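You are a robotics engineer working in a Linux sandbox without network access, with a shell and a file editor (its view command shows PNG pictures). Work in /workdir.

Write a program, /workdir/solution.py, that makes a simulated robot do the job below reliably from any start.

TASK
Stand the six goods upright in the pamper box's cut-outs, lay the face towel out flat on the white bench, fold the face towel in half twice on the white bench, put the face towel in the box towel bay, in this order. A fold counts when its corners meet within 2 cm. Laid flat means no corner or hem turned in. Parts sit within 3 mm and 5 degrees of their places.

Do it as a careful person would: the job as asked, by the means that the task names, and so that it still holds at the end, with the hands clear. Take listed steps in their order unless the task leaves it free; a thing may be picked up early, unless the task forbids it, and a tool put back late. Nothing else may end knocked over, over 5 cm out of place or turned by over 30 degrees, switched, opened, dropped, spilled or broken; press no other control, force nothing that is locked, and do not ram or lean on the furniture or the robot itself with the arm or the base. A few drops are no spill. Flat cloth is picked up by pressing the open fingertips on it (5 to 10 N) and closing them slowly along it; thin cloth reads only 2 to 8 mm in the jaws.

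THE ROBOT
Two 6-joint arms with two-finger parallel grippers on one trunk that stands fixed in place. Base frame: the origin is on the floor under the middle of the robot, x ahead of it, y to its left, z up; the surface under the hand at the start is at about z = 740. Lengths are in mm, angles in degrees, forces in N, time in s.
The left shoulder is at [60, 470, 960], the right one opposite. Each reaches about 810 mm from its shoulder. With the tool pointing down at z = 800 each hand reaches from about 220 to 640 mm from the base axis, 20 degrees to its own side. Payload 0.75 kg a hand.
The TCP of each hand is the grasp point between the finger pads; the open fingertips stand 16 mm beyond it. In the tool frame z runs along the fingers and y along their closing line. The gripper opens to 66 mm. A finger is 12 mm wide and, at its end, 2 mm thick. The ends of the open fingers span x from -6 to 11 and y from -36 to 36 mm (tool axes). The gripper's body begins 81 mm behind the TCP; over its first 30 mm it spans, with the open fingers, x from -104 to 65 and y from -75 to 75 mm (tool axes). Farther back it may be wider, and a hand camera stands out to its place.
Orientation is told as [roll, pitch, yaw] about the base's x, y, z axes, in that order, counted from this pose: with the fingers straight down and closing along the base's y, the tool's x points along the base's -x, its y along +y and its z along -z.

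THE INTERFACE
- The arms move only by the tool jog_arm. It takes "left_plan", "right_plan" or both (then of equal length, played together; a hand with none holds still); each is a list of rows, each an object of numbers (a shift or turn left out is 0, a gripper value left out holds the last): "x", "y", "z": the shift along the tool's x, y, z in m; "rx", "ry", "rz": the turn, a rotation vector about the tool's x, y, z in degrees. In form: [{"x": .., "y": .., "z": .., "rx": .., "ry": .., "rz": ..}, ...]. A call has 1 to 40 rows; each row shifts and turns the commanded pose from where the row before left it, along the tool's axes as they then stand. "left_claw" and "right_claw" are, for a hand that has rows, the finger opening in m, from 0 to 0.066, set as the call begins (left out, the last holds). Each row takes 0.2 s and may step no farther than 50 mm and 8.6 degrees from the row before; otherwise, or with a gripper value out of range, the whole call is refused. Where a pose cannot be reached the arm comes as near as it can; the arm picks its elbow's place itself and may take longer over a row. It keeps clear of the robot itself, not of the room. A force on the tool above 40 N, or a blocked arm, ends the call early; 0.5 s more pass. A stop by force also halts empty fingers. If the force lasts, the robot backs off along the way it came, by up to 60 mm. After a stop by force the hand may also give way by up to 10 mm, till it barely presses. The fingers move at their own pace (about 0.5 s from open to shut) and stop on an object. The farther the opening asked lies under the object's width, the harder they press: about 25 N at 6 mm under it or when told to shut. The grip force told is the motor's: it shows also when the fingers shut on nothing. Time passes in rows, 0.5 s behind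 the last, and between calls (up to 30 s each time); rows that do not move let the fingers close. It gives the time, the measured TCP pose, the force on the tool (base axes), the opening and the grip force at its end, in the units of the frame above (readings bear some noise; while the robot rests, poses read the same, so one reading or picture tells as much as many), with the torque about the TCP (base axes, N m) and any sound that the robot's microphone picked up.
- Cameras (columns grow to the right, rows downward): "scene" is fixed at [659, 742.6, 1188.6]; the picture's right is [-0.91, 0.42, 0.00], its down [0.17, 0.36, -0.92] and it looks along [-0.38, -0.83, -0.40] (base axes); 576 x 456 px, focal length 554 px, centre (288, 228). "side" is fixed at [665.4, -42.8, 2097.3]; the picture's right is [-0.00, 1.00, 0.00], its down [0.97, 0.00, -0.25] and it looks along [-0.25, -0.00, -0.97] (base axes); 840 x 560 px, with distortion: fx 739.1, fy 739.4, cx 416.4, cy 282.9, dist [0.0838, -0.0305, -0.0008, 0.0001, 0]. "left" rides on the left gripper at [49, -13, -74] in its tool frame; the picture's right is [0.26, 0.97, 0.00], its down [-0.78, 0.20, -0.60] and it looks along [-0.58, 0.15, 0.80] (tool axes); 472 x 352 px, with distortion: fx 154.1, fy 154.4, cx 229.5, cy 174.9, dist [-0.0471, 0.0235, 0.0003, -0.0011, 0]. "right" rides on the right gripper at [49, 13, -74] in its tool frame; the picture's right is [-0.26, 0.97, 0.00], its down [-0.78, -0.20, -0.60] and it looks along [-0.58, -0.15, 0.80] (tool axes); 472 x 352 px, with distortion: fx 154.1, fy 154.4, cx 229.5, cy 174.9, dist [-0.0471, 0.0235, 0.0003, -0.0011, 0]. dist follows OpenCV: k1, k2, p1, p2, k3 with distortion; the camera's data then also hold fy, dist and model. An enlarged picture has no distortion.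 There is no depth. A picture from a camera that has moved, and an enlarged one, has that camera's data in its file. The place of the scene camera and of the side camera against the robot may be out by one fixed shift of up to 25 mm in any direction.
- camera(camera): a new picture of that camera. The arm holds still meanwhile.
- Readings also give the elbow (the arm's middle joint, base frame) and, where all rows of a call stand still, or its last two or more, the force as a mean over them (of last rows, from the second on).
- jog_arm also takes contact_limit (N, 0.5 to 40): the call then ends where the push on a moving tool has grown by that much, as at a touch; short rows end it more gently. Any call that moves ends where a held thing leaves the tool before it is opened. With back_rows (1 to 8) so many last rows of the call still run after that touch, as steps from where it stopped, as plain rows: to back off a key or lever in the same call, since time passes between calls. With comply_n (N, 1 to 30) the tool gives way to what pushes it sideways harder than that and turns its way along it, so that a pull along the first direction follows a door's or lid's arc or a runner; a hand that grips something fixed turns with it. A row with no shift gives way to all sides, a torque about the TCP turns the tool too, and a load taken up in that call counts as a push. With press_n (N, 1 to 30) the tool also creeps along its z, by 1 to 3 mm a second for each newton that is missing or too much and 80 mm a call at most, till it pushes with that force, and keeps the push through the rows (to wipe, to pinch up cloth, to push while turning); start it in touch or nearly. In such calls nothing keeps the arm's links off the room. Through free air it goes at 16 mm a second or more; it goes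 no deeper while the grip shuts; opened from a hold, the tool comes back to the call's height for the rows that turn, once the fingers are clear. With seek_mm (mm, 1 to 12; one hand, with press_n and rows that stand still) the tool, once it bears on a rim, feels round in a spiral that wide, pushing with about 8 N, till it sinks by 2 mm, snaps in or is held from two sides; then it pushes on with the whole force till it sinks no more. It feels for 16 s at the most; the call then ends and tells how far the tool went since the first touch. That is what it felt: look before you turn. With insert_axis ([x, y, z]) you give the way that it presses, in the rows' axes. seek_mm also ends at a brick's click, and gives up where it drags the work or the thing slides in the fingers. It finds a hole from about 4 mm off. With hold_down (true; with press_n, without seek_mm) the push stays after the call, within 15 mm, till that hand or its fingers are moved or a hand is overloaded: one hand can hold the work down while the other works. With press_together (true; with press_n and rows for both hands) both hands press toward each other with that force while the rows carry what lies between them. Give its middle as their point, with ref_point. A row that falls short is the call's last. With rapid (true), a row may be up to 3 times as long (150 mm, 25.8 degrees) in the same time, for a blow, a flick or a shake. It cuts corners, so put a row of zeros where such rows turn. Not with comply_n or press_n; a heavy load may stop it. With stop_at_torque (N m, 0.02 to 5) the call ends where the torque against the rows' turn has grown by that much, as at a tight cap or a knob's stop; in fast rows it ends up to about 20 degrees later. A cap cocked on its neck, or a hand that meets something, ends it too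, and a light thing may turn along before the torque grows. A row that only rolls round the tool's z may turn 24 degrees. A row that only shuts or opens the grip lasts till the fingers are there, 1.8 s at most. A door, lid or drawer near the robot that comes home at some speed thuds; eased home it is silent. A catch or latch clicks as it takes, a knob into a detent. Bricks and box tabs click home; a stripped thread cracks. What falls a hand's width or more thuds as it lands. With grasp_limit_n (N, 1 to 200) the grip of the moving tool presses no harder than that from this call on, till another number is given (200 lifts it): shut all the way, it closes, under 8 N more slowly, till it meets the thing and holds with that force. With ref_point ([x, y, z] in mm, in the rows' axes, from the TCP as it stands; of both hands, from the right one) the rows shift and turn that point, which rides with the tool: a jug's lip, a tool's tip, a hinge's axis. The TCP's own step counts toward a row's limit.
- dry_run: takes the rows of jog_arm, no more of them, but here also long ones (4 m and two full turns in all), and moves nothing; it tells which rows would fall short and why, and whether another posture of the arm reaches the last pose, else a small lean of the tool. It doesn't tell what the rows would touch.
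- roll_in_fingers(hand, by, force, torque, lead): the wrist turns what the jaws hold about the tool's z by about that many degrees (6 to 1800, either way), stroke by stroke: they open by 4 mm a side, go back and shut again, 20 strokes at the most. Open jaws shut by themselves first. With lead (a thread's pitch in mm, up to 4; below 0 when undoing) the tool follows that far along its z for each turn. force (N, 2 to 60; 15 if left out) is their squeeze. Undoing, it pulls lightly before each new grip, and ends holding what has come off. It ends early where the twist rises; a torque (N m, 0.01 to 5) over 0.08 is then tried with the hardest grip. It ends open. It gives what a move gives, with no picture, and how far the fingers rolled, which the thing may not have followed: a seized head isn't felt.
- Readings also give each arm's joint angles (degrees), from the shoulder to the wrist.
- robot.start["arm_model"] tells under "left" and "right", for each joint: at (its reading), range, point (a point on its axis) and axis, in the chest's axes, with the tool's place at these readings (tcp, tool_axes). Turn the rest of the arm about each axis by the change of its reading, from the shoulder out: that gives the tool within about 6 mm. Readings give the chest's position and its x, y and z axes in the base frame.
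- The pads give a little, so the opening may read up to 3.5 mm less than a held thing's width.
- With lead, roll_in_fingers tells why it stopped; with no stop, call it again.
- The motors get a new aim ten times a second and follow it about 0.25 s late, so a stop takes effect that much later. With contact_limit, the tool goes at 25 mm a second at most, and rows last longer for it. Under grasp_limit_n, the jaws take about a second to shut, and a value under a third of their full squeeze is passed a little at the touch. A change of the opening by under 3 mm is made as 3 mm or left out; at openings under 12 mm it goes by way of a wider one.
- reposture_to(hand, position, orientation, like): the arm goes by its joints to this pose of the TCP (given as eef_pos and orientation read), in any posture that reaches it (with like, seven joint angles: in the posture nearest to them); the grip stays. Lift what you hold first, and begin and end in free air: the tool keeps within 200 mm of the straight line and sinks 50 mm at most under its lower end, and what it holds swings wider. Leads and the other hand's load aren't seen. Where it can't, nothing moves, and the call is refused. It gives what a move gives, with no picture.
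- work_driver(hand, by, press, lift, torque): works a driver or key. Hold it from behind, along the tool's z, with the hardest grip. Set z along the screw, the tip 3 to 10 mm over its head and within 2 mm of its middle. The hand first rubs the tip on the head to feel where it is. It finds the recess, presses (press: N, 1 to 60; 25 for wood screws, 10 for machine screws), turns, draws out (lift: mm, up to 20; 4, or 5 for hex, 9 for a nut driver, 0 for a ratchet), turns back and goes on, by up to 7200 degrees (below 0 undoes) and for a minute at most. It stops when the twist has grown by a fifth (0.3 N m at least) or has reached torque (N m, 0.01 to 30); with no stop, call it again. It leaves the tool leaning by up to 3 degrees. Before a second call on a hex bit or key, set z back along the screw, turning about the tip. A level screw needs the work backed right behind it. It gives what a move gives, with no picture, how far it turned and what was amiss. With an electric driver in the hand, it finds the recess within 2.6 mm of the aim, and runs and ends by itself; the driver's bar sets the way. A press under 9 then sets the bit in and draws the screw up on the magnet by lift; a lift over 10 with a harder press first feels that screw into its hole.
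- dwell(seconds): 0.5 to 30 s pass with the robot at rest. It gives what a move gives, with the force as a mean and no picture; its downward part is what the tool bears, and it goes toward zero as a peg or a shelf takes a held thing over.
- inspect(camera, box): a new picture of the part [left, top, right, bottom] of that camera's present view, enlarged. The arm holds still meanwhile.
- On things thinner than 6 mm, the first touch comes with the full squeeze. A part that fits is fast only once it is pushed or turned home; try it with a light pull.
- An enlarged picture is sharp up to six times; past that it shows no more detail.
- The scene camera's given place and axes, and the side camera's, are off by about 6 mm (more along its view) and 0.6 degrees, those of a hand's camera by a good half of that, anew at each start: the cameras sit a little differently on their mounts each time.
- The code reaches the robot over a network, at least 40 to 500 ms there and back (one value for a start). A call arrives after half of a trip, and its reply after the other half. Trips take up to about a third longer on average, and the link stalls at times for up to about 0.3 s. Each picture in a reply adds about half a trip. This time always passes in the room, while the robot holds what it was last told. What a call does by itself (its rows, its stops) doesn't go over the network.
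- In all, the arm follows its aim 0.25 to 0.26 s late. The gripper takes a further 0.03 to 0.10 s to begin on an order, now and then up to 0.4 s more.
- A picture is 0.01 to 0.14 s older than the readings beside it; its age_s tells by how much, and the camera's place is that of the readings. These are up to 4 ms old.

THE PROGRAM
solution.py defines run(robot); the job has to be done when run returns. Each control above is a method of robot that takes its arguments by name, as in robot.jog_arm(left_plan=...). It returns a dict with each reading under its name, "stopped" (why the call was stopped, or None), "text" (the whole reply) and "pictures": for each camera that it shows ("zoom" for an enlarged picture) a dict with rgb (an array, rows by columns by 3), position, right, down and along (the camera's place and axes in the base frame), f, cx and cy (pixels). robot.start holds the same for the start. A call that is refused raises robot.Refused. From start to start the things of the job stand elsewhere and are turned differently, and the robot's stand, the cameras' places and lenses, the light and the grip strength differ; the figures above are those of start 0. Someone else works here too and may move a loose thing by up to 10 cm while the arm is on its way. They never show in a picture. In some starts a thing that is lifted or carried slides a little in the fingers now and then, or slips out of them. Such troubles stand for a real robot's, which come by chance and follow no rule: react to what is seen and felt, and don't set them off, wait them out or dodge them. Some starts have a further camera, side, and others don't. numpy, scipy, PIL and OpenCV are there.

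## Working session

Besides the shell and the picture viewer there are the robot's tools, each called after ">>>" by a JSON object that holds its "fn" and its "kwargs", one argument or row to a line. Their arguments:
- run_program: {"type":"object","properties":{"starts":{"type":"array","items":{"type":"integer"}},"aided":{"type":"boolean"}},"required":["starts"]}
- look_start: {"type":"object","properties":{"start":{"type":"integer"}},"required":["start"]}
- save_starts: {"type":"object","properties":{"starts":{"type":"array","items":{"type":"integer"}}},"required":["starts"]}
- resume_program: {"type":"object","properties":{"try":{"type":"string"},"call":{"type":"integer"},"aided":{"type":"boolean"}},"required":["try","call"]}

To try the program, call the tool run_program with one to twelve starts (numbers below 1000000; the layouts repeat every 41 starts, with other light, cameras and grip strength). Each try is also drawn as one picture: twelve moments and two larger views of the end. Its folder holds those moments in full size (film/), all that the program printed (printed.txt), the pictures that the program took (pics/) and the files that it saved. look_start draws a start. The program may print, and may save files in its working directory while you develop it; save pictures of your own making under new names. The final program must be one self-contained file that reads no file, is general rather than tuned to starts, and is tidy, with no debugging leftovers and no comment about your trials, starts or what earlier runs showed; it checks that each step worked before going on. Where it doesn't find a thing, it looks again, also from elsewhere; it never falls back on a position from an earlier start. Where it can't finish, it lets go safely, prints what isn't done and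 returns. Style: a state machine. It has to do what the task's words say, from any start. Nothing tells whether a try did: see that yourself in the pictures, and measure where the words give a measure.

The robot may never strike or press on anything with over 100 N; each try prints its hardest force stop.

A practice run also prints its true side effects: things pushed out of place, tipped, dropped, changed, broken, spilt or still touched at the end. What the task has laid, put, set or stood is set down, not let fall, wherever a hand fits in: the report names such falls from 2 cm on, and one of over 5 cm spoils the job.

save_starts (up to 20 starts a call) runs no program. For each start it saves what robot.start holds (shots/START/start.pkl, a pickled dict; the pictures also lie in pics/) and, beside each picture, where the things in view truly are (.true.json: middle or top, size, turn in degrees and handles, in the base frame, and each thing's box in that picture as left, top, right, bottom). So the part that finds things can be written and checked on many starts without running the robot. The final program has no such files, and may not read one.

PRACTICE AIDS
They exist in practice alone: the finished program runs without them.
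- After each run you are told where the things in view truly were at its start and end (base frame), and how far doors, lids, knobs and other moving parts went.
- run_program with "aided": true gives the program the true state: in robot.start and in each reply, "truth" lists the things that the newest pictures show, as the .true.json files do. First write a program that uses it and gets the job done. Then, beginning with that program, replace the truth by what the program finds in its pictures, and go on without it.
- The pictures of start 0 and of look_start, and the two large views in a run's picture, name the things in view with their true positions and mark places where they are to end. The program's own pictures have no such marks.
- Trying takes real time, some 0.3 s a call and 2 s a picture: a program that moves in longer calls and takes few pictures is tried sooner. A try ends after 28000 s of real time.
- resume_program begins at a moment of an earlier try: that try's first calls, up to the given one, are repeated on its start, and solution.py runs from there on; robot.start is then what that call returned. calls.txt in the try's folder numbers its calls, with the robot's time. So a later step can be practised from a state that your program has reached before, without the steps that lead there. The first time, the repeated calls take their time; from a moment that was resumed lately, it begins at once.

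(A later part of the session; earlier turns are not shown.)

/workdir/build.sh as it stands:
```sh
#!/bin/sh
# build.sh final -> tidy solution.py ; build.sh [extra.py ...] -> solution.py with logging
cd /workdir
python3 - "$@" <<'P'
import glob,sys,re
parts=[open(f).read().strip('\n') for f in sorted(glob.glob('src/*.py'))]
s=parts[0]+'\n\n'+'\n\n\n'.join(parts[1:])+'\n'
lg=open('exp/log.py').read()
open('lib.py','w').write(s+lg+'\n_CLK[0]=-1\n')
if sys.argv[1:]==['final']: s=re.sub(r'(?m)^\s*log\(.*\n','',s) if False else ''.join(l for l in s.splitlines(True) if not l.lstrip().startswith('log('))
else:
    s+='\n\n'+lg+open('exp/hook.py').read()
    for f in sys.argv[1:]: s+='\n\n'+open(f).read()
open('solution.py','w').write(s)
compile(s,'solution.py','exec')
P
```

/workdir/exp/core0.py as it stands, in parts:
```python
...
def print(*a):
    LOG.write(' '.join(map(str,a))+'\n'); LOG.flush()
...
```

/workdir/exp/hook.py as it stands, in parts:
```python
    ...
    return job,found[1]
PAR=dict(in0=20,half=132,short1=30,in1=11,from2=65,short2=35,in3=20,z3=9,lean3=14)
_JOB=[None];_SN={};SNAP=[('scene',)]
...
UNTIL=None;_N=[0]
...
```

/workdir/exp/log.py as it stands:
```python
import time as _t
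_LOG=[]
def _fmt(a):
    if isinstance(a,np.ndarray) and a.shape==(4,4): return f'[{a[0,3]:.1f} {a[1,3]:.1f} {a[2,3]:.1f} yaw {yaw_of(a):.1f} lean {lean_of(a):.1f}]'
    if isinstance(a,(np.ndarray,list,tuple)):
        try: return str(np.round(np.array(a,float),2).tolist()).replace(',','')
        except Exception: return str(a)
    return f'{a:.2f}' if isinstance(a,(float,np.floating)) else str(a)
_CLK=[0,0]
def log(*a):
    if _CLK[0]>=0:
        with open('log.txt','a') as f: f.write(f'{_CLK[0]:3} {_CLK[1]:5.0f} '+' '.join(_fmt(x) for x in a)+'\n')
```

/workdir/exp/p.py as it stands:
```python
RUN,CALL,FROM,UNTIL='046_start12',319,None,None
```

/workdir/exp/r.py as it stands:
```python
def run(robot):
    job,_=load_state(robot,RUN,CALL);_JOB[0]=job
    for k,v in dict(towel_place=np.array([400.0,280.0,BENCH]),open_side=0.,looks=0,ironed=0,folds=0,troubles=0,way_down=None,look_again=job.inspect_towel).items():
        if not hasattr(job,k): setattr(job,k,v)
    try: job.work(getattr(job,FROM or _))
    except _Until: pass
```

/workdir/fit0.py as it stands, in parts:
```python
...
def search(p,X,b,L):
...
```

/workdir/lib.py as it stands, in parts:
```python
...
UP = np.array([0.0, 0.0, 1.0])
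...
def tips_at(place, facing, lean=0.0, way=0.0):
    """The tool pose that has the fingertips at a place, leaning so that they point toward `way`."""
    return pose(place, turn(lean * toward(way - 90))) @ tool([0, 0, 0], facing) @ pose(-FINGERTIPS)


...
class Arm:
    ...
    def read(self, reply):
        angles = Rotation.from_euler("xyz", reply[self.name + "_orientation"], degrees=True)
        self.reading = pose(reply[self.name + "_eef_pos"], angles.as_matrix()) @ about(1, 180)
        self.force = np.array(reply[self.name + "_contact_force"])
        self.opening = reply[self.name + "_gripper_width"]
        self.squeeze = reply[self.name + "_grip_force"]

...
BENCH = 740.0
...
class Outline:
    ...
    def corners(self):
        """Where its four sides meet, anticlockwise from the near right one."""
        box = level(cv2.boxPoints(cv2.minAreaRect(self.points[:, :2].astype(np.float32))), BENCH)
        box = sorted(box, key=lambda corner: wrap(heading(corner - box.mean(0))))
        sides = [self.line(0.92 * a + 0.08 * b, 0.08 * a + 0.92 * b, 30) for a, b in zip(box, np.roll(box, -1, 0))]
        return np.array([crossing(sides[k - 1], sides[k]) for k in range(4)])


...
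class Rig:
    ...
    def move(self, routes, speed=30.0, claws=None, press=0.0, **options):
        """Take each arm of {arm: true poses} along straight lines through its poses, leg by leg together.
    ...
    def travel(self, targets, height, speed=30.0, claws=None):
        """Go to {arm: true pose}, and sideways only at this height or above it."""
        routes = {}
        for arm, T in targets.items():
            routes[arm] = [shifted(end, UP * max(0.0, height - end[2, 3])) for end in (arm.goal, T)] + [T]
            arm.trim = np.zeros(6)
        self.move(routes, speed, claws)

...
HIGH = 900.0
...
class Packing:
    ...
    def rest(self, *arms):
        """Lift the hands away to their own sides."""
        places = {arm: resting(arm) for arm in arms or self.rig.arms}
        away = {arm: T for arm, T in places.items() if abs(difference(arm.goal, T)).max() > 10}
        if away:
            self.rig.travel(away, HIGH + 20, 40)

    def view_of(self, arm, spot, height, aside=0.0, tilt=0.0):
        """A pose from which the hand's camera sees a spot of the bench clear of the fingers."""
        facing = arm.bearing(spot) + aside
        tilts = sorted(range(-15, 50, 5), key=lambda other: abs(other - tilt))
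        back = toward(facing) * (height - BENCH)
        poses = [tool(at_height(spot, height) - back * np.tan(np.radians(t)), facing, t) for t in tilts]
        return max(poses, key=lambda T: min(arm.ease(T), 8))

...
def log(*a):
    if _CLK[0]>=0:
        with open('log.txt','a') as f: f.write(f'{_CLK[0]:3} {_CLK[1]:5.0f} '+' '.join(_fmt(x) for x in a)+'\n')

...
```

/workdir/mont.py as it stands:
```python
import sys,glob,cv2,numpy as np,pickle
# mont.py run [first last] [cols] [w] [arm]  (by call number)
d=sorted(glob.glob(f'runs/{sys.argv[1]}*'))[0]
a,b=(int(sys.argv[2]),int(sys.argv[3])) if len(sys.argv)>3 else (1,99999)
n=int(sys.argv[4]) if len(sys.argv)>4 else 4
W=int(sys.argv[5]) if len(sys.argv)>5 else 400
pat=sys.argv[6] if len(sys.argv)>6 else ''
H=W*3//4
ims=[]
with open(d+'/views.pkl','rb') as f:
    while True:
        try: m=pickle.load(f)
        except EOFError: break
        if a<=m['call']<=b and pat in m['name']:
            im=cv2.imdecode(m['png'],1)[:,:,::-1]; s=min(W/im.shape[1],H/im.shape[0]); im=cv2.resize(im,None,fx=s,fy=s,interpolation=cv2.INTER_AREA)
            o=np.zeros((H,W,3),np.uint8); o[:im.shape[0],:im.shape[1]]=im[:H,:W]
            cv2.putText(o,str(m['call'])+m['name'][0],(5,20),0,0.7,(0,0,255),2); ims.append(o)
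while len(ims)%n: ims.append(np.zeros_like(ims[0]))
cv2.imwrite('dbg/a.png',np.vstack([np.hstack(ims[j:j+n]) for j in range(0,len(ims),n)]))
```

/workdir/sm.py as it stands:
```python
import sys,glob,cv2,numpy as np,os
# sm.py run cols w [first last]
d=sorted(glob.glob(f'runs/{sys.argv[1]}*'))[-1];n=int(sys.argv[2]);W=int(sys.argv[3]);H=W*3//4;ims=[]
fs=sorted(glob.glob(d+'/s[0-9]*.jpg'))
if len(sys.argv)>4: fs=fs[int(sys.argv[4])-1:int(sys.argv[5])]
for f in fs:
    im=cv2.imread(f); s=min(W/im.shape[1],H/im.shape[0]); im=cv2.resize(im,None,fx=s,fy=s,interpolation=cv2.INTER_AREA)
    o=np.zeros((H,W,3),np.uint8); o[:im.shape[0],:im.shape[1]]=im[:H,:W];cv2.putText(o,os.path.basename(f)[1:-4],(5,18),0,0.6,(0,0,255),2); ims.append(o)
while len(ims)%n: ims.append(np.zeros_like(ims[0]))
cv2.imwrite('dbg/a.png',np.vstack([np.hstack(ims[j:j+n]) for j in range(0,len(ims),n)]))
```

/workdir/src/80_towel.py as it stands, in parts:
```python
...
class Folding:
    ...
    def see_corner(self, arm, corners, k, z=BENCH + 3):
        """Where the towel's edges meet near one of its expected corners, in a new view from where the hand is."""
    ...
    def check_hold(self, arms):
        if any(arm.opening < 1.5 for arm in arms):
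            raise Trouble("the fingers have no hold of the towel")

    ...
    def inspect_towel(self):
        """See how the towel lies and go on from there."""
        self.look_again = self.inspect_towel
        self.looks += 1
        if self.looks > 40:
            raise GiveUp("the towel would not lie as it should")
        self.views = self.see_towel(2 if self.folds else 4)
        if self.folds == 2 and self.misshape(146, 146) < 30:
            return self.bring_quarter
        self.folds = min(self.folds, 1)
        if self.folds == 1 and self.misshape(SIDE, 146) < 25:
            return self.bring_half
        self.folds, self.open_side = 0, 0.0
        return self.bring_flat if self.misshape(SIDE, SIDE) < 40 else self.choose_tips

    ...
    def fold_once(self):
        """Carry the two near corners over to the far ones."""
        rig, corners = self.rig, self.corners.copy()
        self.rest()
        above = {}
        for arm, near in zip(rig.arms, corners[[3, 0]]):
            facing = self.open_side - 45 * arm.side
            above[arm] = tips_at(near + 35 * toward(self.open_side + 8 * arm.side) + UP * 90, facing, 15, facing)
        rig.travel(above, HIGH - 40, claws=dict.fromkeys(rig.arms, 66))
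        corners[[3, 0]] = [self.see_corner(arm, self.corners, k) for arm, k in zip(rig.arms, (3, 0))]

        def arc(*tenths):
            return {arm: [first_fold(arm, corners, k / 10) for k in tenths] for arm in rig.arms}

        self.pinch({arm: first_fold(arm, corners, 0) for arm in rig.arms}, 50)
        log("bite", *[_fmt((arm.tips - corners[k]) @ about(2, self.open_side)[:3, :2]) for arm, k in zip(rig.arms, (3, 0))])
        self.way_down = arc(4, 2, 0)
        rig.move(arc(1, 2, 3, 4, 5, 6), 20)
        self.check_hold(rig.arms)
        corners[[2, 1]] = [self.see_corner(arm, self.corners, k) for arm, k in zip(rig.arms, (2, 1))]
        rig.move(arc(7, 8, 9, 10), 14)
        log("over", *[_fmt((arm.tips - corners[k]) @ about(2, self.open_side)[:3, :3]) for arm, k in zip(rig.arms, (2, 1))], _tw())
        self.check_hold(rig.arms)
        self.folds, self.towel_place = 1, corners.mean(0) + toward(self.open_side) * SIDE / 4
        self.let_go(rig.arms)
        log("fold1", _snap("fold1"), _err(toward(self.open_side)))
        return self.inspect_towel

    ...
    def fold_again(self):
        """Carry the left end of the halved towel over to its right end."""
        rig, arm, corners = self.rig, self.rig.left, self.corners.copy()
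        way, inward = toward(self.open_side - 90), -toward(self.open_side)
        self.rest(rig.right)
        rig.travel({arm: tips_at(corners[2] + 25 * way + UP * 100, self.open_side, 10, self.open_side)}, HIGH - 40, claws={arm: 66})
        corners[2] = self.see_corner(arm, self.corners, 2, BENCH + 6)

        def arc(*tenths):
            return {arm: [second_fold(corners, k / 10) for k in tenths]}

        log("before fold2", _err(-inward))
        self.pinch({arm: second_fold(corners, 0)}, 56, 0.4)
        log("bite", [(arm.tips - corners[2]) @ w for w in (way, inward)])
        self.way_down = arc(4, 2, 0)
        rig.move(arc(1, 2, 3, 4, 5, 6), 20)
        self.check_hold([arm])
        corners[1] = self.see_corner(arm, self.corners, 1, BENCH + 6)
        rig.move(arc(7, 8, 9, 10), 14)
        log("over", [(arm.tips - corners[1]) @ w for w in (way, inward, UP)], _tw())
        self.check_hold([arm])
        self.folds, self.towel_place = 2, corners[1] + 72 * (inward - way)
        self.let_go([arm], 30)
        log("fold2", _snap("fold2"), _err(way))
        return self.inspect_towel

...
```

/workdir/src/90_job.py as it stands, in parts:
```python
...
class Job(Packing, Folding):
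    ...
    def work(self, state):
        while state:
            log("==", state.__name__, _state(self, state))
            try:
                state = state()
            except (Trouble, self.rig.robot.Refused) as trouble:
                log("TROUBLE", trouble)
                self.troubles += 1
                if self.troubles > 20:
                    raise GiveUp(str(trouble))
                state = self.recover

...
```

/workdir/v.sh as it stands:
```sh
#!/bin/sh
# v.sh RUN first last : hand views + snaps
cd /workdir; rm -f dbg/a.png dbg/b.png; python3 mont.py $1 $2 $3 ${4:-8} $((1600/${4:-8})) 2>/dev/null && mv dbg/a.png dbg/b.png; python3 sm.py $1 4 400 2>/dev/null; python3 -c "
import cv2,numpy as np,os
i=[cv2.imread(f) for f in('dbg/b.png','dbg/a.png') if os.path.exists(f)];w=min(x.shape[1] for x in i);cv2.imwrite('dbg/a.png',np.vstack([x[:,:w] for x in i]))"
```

```bash
cd /workdir; head -70 runs/047_start12/log.txt | cut -c1-300; grep -c TROUBLE runs/047_start12/log.txt; grep TROUBLE runs/047_start12/log.txt | cut -c1-100 | head -8; ./v.sh 047_start12 319 420
```

```text
319   624 == inspect_towel 
330   649 towel [358.5 18.8 740.0] 0.99 1.00 4
330   649 shape [299.31 293.05 296.03 296.56] [2.22 3.61 1.57 0.59] 0.99 [[191.0 -110.31] [488.37 -144.37] [524.88 146.4] [231.18 183.51]] | T [[233 183 746] [192 -112 749] [486 -149 743] [526 142 743]] open 1.0 top 749.0
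330   649 == bring_flat 
334   661 down ('left', '[-2.82 0.74 -6.88]', '[-2.9 2.9 3.6]')
342   668 dragged left 7 6.08 [541.24 32.32 745.64] [-11.9 7.9 6.6]
343   670 == inspect_towel 
356   709 towel [435.55 21.44 740.0] 0.99 1.00 4
356   709 shape [294.33 296.23 297.86 292.81] [0.82 4.86 3.79 0.7] 0.99 [[267.66 -103.14] [558.9 -145.64] [605.07 146.97] [309.86 186.61]] | T [[311 185 746] [267 -105 749] [556 -150 743] [606 144 743]] open 1.0 top 749.0
356   709 == bring_flat 
356   709 == fold_once 
359   719 corner left 3 [308.46 187.12 740.0] [-1.4 0.51 0.0]
360   719 corner right 0 [267.1 -102.13 740.0] [-0.55 1.01 0.0]
363   727 down ('left', '[0.16 -0.64 0.67]', '[-3.4 3.6 11.5]') ('right', '[0.29 0.23 -0.05]', '[-0.4 -1.8 8.6]')
364   733 pinched [[3.1 10.3] [3.1 23.9]] | T [[319 171 755] [279 -96 758] [537 -149 743] [586 146 743]] open 0.98 top 758.0
364   733 bite [9.42 -12.72] [10.0 11.73]
366   737 corner left 2 [585.91 151.11 740.0] [-19.16 4.14 0.0]
367   737 corner right 1 [539.01 -144.91 740.0] [-19.89 0.73 0.0]
368   739 over [-29.51 -12.95 20.12] [-31.03 12.47 19.44] | T [[554 144 771] [504 -139 773] [534 -149 743] [586 146 743]] open 0.51 top 774.0
372   744 fold1 | T [[586 140 750] [535 -150 749] [535 -149 743] [586 146 743]] open 0.52 top 754.0 ERR(right,left) [0.16 -0.99] [0.94 -5.93]
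372   744 == inspect_towel 
380   764 towel [490.84 13.56 740.0] 0.51 1.00 2
380   764 shape [146.34 302.07 150.39 302.56] [0.46 2.6 2.51 1.4] 1.04 [[394.4 -123.77] [538.59 -148.75] [589.19 149.05] [441.08 175.17]] | T [[586 140 750] [535 -150 749] [535 -149 743] [586 146 743]] open 0.52 top 754.0
380   764 == bring_half 
383   769 down ('left', '[-1.41 3.14 -6.5]', '[-2.8 1.2 3.3]')
392   780 dragged left 7 4.95 [367.16 395.53 745.09] [7.4 -3.6 3.4]
393   782 == inspect_towel 
400   795 towel [400.26 285.03 740.0] 0.51 1.00 2
400   795 shape [144.46 301.46 149.16 304.37] [0.32 2.7 2.25 3.53] 1.03 [[303.2 148.9] [445.14 122.0] [499.76 418.48] [353.76 449.04]] | T [[501 410 749] [445 120 749] [445 121 743] [501 415 743]] open 0.52 top 754.0
400   795 == bring_half 
400   795 == fold_again 
403   803 corner left 2 [500.0 418.99 740.0] [0.25 0.51 0.0]
403   803 before fold2 ERR(right,left) [0.18 -0.98] [0.91 -4.92]
406   807 down ('left', '[-0.86 1.49 -1.07]', '[0.6 -0.1 8.2]')
407   809 pinched [[10.2 23.1]] | T [[496 426 762] [450 138 749] [450 138 743] [495 432 748]] open 0.5 top 765.0
407   809 bite [11.29 65.08]
409   813 TROUBLE an edge of the towel is not straight
409   813 == recover 
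414   823 == inspect_towel 
420   831 towel [405.34 300.66 740.0] 0.50 1.00 2
420   831 shape [146.05 296.56 150.07 301.13] [1.45 1.37 1.63 3.6] 1.02 [[305.13 167.2] [448.68 140.27] [507.05 431.03] [360.47 463.21]] | T [[507 426 749] [450 139 749] [450 140 743] [506 430 743]] open 0.51 top 754.0
420   831 == bring_half 
420   831 == fold_again 
422   834 corner left 2 [506.06 434.19 740.0] [-0.99 3.16 0.0]
422   834 before fold2 ERR(right,left) [0.2 -0.98] [1.77 -3.72]
425   839 down ('left', '[-2.92 0.53 -1.13]', '[-2.9 0.7 8.6]')
426   840 pinched [[8.4 24.4]] | T [[498 448 750] [455 157 749] [455 158 743] [501 450 743]] open 0.5 top 761.0
426   840 bite [11.99 67.74]
428   844 TROUBLE an edge of the towel is not straight
428   844 == recover 
433   854 == inspect_towel 
439   861 towel [409.78 319.81 740.0] 0.50 1.00 2
439   861 shape [144.91 297.98 148.76 301.1] [1.52 1.79 3.23 4.2] 1.01 [[309.16 186.2] [451.64 159.73] [512.03 451.53] [366.38 481.81]] | T [[512 446 749] [455 158 749] [455 158 743] [514 447 743]] open 0.51 top 754.0
439   861 == bring_half 
439   861 == fold_again 
441   864 corner left 2 [511.55 452.25 740.0] [-0.48 0.72 0.0]
441   864 before fold2 ERR(right,left) [-1.76 -1.38]
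444   869 down ('left', '[-3.12 0.68 -1.02]', '[-5.2 0.3 9.9]')
445   871 pinched [[8.4 19.0]] | T [[507 466 753] [458 175 749] [459 175 743] [506 468 744]] open 0.49 top 762.0
445   871 bite [11.12 66.32]
447   874 TROUBLE an edge of the towel is not straight
447   874 == recover 
452   884 == inspect_towel 
458   891 towel [417.03 340.03 740.0] 0.50 1.00 2
458   891 shape [145.03 298.74 147.68 301.05] [1.16 1.69 3.34 3.15] 1.01 [[313.41 208.63] [455.31 178.63] [521.99 469.83] [378.01 502.67]] | T [[522 464 749] [458 177 749] [459 177 743] [522 465 743]] open 0.51 top 753.0
458   891 == bring_half 
461   896 down ('left', '[-1.64 0.07 -2.67]', '[1.9 -1.4 3.1]')
470   904 dragged left 7 4.68 [372.32 194.14 746.25] [-5.3 7.4 8.7]
471   906 == inspect_towel 
477   924 towel [405.32 294.23 740.0] 0.50 1.00 2
21
409   813 TROUBLE an edge of the towel is not straight
428   844 TROUBLE an edge of the towel is not straight
447   874 TROUBLE an edge of the towel is not straight
485   937 TROUBLE an edge of the towel is not straight
504   966 TROUBLE an edge of the towel is not straight
523   995 TROUBLE an edge of the towel is not straight
562  1049 TROUBLE an edge of the towel is not straight
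581  1079 TROUBLE an edge of the towel is not straight
```

View /workdir/dbg/a.png

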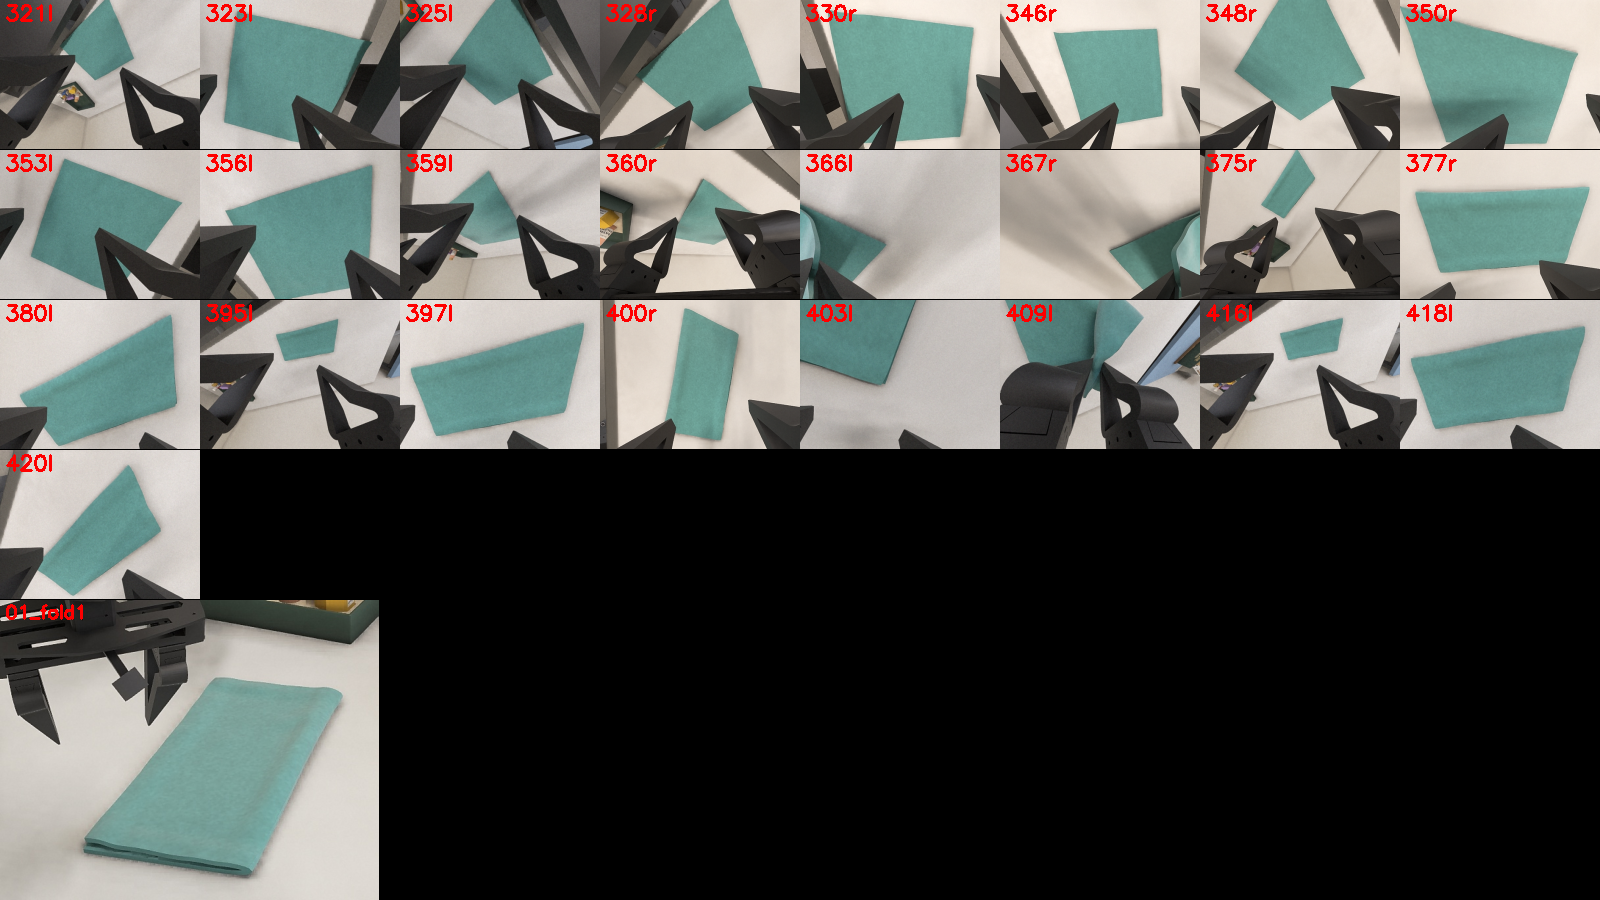

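```bash
cd /workdir; python3 - <<'P'
s=open('src/80_towel.py').read()
s=s.replace('''        self.rest(rig.right)
        rig.travel({arm: tips_at(corners[2] + 25 * way + UP * 100, self.open_side, 10, self.open_side)}, HIGH - 40, claws={arm: 66})
''','''        self.rest(rig.right)
        rig.travel({arm: tips_at(corners[2] + 25 * way + UP * 100, self.open_side, 10, self.open_side),
                    rig.right: self.view_of(rig.right, corners[1] + 30 * way, 930)}, HIGH - 40, claws=dict.fromkeys(rig.arms, 66))
''')
s=s.replace('''        rig.move(arc(1, 2, 3, 4, 5, 6), 20)
        self.check_hold([arm])
        corners[1] = self.see_corner(arm, self.corners, 1, BENCH + 6)
        rig.move(arc(7, 8, 9, 10), 14)
''','''        rig.move(arc(1, 2, 3), 20)
        self.check_hold([arm])
        corners[1] = self.see_corner(rig.right, self.corners, 1, BENCH + 6)
        self.rest(rig.right)
        rig.move(arc(4, 5, 6, 7, 8, 9, 10), 16)
''')
open('src/80_towel.py','w').write(s)
s=open('src/90_job.py').read()
s=s.replace("self.troubles > 20","self.troubles > PAR['troubles']")
open('src/90_job.py','w').write(s)
s=open('exp/hook.py').read()
s=s.replace("PAR=dict(","PAR=dict(troubles=1,")
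open('exp/hook.py','w').write(s)
open('exp/p.py','w').write("RUN,CALL,FROM,UNTIL='047_start12',400,'fold_again',None\n")
P
./build.sh exp/r.py exp/p.py; nproc
```

```text
2
```

>>> {"fn": "resume_program", "kwargs": {
  "try": "047_start12",
  "call": 400,
  "aided": true
}}

```text
start 12: the program ran to its end; ended at 936 s after 63 calls; force stops 0; side effects: none; picture: runs/048_start12/film.png
truly, at the start (base frame, mm): pamper box middle [587.0, -73.0, 760.0], turned 71.0 degrees; lip balm middle [577.0, -432.0, 773.0], turned -151.0 degrees; guest soap middle [245.0, -323.0, 764.0], turned 73.0 degrees; salts tube middle [307.0, -195.0, 784.0], turned -129.0 degrees; butter tin middle [539.0, -340.0, 761.0], turned 76.0 degrees; bath oil bottle middle [611.0, -296.0, 781.0], turned 73.0 degrees; beeswax candle middle [460.0, -342.0, 764.0], turned -115.0 degrees; face towel middle [426.0, 229.0, 762.0], its own corners [[502.0, 314.0, 749.0], [434.0, 190.0, 743.0], [476.0, 159.0, 743.0], [368.0, 350.0, 743.0]], 24% lying open; white bench top [540.0, 10.0, 740.0], turned -90.0 degrees; box towel bay top [648.0, -94.0, 744.0], turned 71.0 degrees
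truly, at the end (base frame, mm): pamper box middle [590.0, -81.0, 760.0], turned 70.0 degrees; lip balm middle [506.0, -121.0, 787.0], turned -118.0 degrees; guest soap middle [527.0, -61.0, 778.0], turned 70.0 degrees; salts tube middle [551.0, 2.0, 798.0], turned -142.0 degrees; butter tin middle [450.0, -95.0, 775.0], turned 95.0 degrees; bath oil bottle middle [470.0, -37.0, 795.0], turned 160.0 degrees; beeswax candle middle [491.0, 20.0, 778.0], turned -110.0 degrees; face towel middle [661.0, -105.0, 758.0], its own corners [[693.0, -197.0, 763.0], [699.0, -195.0, 752.0], [698.0, -187.0, 748.0], [700.0, -188.0, 769.0]], 26% lying open; white bench top [540.0, 10.0, 740.0], turned -90.0 degrees; box towel bay top [651.0, -103.0, 744.0], turned 70.0 degrees
```

```bash
cd /workdir; cat runs/048_start12/log.txt | cut -c1-300; ./v.sh 048_start12 400 520
```

```text
400   795 == fold_again 
403   804 corner left 2 [500.03 418.81 740.0] [0.28 0.33 0.0]
403   804 before fold2 ERR(right,left) [0.18 -0.98] [0.91 -4.92]
406   809 down ('left', '[-1.2 0.66 -1.07]', '[-0.4 1.4 9.1]')
407   811 pinched [[9.9 23.5]] | T [[496 426 761] [450 137 749] [450 138 743] [495 432 746]] open 0.5 top 765.0
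407   811 bite [12.15 65.29]
409   813 corner right 1 [448.63 137.92 740.0] [3.49 15.91 0.0]
411   822 over [-34.01 66.35 31.99] | T [[439 139 775] [450 137 749] [450 138 743] [446 166 791]] open 0.26 top 800.0
415   830 fold2 | T [[441 133 756] [450 137 749] [450 138 743] [447 144 762]] open 0.27 top 771.0 SPREAD 12.5 2:[0.0 0.0] 1:[1.0 0.0] 0:[7.0 -8.0] 3:[-5.0 -4.0] z [ 3.  9. 16. 22.]
415   830 == inspect_towel 
421   844 towel [391.49 228.07 740.0] 0.26 1.00 2
421   844 shape [144.44 158.79 147.59 149.99] [1.31 5.9 1.83 3.17] 1.06 [[303.37 169.18] [444.02 136.29] [480.29 290.88] [334.83 315.83]] | T [[441 133 756] [450 137 749] [450 138 743] [447 144 762]] open 0.27 top 771.0
421   844 == bring_quarter 
424   849 down ('left', '[0.78 0.91 -3.22]', '[2.0 -1.6 3.3]')
431   861 dragged left 7 11.59 [396.79 -70.54 754.19] [-8.9 16.7 7.1]
432   862 == inspect_towel 
439   880 towel [395.57 -72.61 740.0] 0.26 1.00 2
439   880 shape [151.22 158.56 147.99 149.42] [4.71 6.28 1.62 2.27] 1.08 [[287.08 -75.77] [396.87 -179.76] [504.93 -63.72] [391.39 31.21]] | T [[390 -176 756] [401 -177 749] [401 -176 743] [401 -170 762]] open 0.27 top 770.0
439   880 == bring_quarter 
439   880 == stow 
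441   884 box [-0.19 1.2 1.21 -0.05 -0.08 0.13] 0.98 228
441   884 before stow SPREAD 12.5 2:[0.0 0.0] 1:[-1.0 0.0] 0:[0.0 11.0] 3:[6.0 -0.0] z [ 3.  9. 16. 22.]
444   890 down ('right', '[-2.44 0.42 -0.29]', '[-2.0 -1.9 14.6]')
445   892 pinched [[9.9 23.0]] | T [[389 -166 772] [401 -165 754] [402 -163 750] [395 -164 781]] open 0.25 top 781.0
447   896 route [8.74 -26.55] | T [[389 -95 1003] [401 -97 986] [402 -97 981] [396 -90 1010]] open 0.13 top 1010.0
453   917 stowed | T [[618 -527 763] [624 -525 752] [624 -517 748] [626 -518 769]] open 0.26 top 774.0 SPREAD 12.0 2:[0.0 0.0] 1:[-7.0 4.0] 0:[-6.0 10.0] 3:[-2.0 -1.0] z [ 8. 12. 23. 29.]
453   917 == return_box 
455   920 box [0.15 -1.13 1.85 -0.11 -0.08 -0.13] 1.00 127
458   924 wall [-0.06 -0.67 -0.67 0.29 -0.24 0.17] 3.70
459   929 slid [586.7 -67.8 740.0 yaw 71.5 lean 0.0] [590.6 -74.3 739.6 yaw 70.8 lean 0.5]
462   932 box [-0.22 -0.5 0.24 -0.05 -0.0 -0.2] 1.00 114
462   932 slid to [591.0 -74.7 740.0 yaw 70.6 lean 0.0]
```

View /workdir/dbg/a.png

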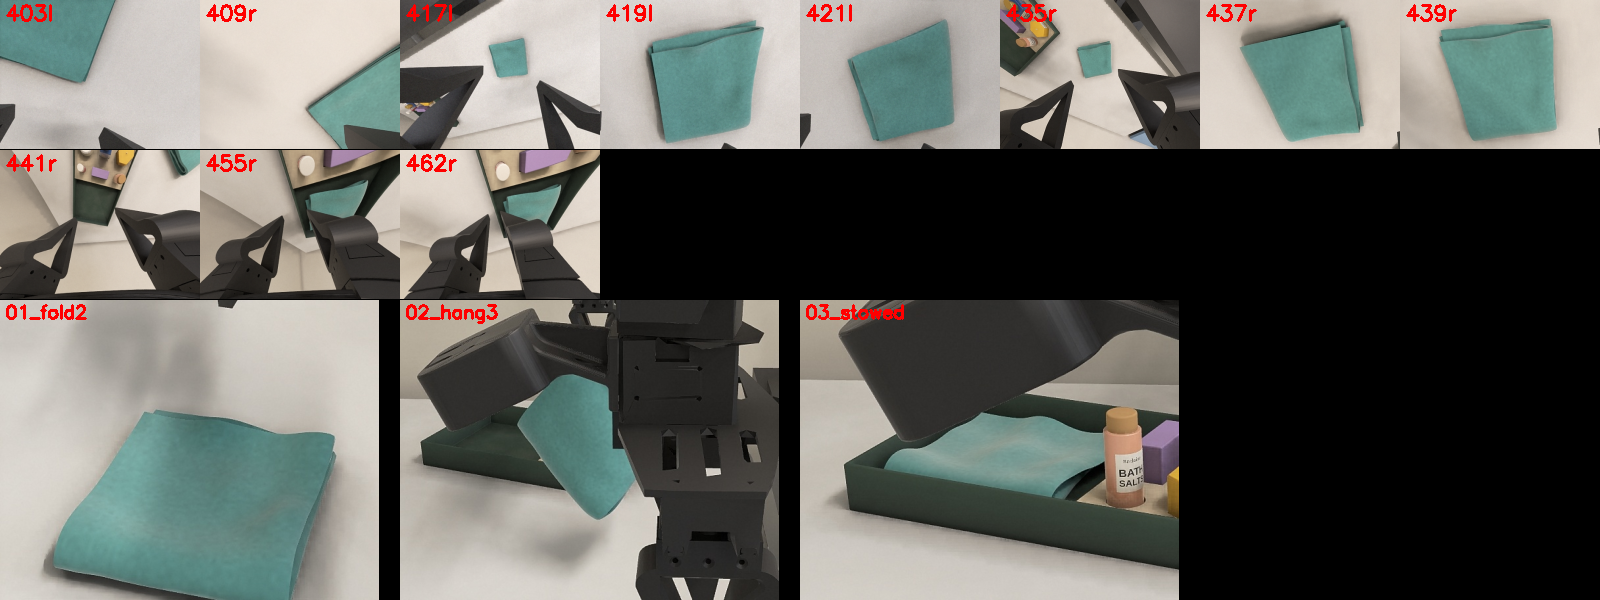

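```bash
cd /workdir; sed -i 's/troubles=1,/troubles=7,/' exp/hook.py; sed -i 's/self.looks > 40/self.looks > PAR["looks"]/' src/80_towel.py; sed -i 's/PAR=dict(/PAR=dict(looks=14,/' exp/hook.py; ./build.sh; cat > sum.py <<'P'
import sys,re,glob
# sum.py first last : compact story of each run
a,b=int(sys.argv[1]),int(sys.argv[2])
AB=dict(inspect_towel='i',choose_tips='t',spread='S',bring_flat='b',fold_once='F1',bring_half='h',fold_again='F2',bring_quarter='q',stow='ST',return_box='R',park_box='P',survey='sv',recover='',choose='',pick='',insert='+',set_down='sd',shift_box='sb',calibrate='c',check_goods='cg')
for d in sorted(glob.glob('runs/[0-9]*')):
    n=int(d[5:8])
    if not a<=n<=b: continue
    try: L=open(d+'/log.txt').read().splitlines()
    except Exception: print(d,'no log');continue
    out=[]
    for l in L:
        w=l.split()
        if w[2]=='==':
            t=AB.get(w[3],w[3])
            if t in('P','F1','F2','ST'): t+='@'+w[0]
            if t: out.append(t)
        elif w[2]=='TROUBLE': out.append('!!'+w[0]+'<'+' '.join(w[3:])[:46]+'>')
        elif w[2]=='laid': out.append('('+(re.search(r'open (\S+)',l) or [0,'?'])[1]+')')
        elif w[2]=='fold1': out.append(l[l.find('ERR')+15:] if 'ERR' in l else '')
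        elif w[2] in('fold2','stowed'): out.append('{'+(re.search(r'SPREAD (\S+)',l) or [0,'BAD'])[1]+'}')
    print(d[5:],L[-1].split()[1]+'s',' '.join(out).replace('+ +','++').replace('+ +','++'))
P
```

```text
(no output)
```

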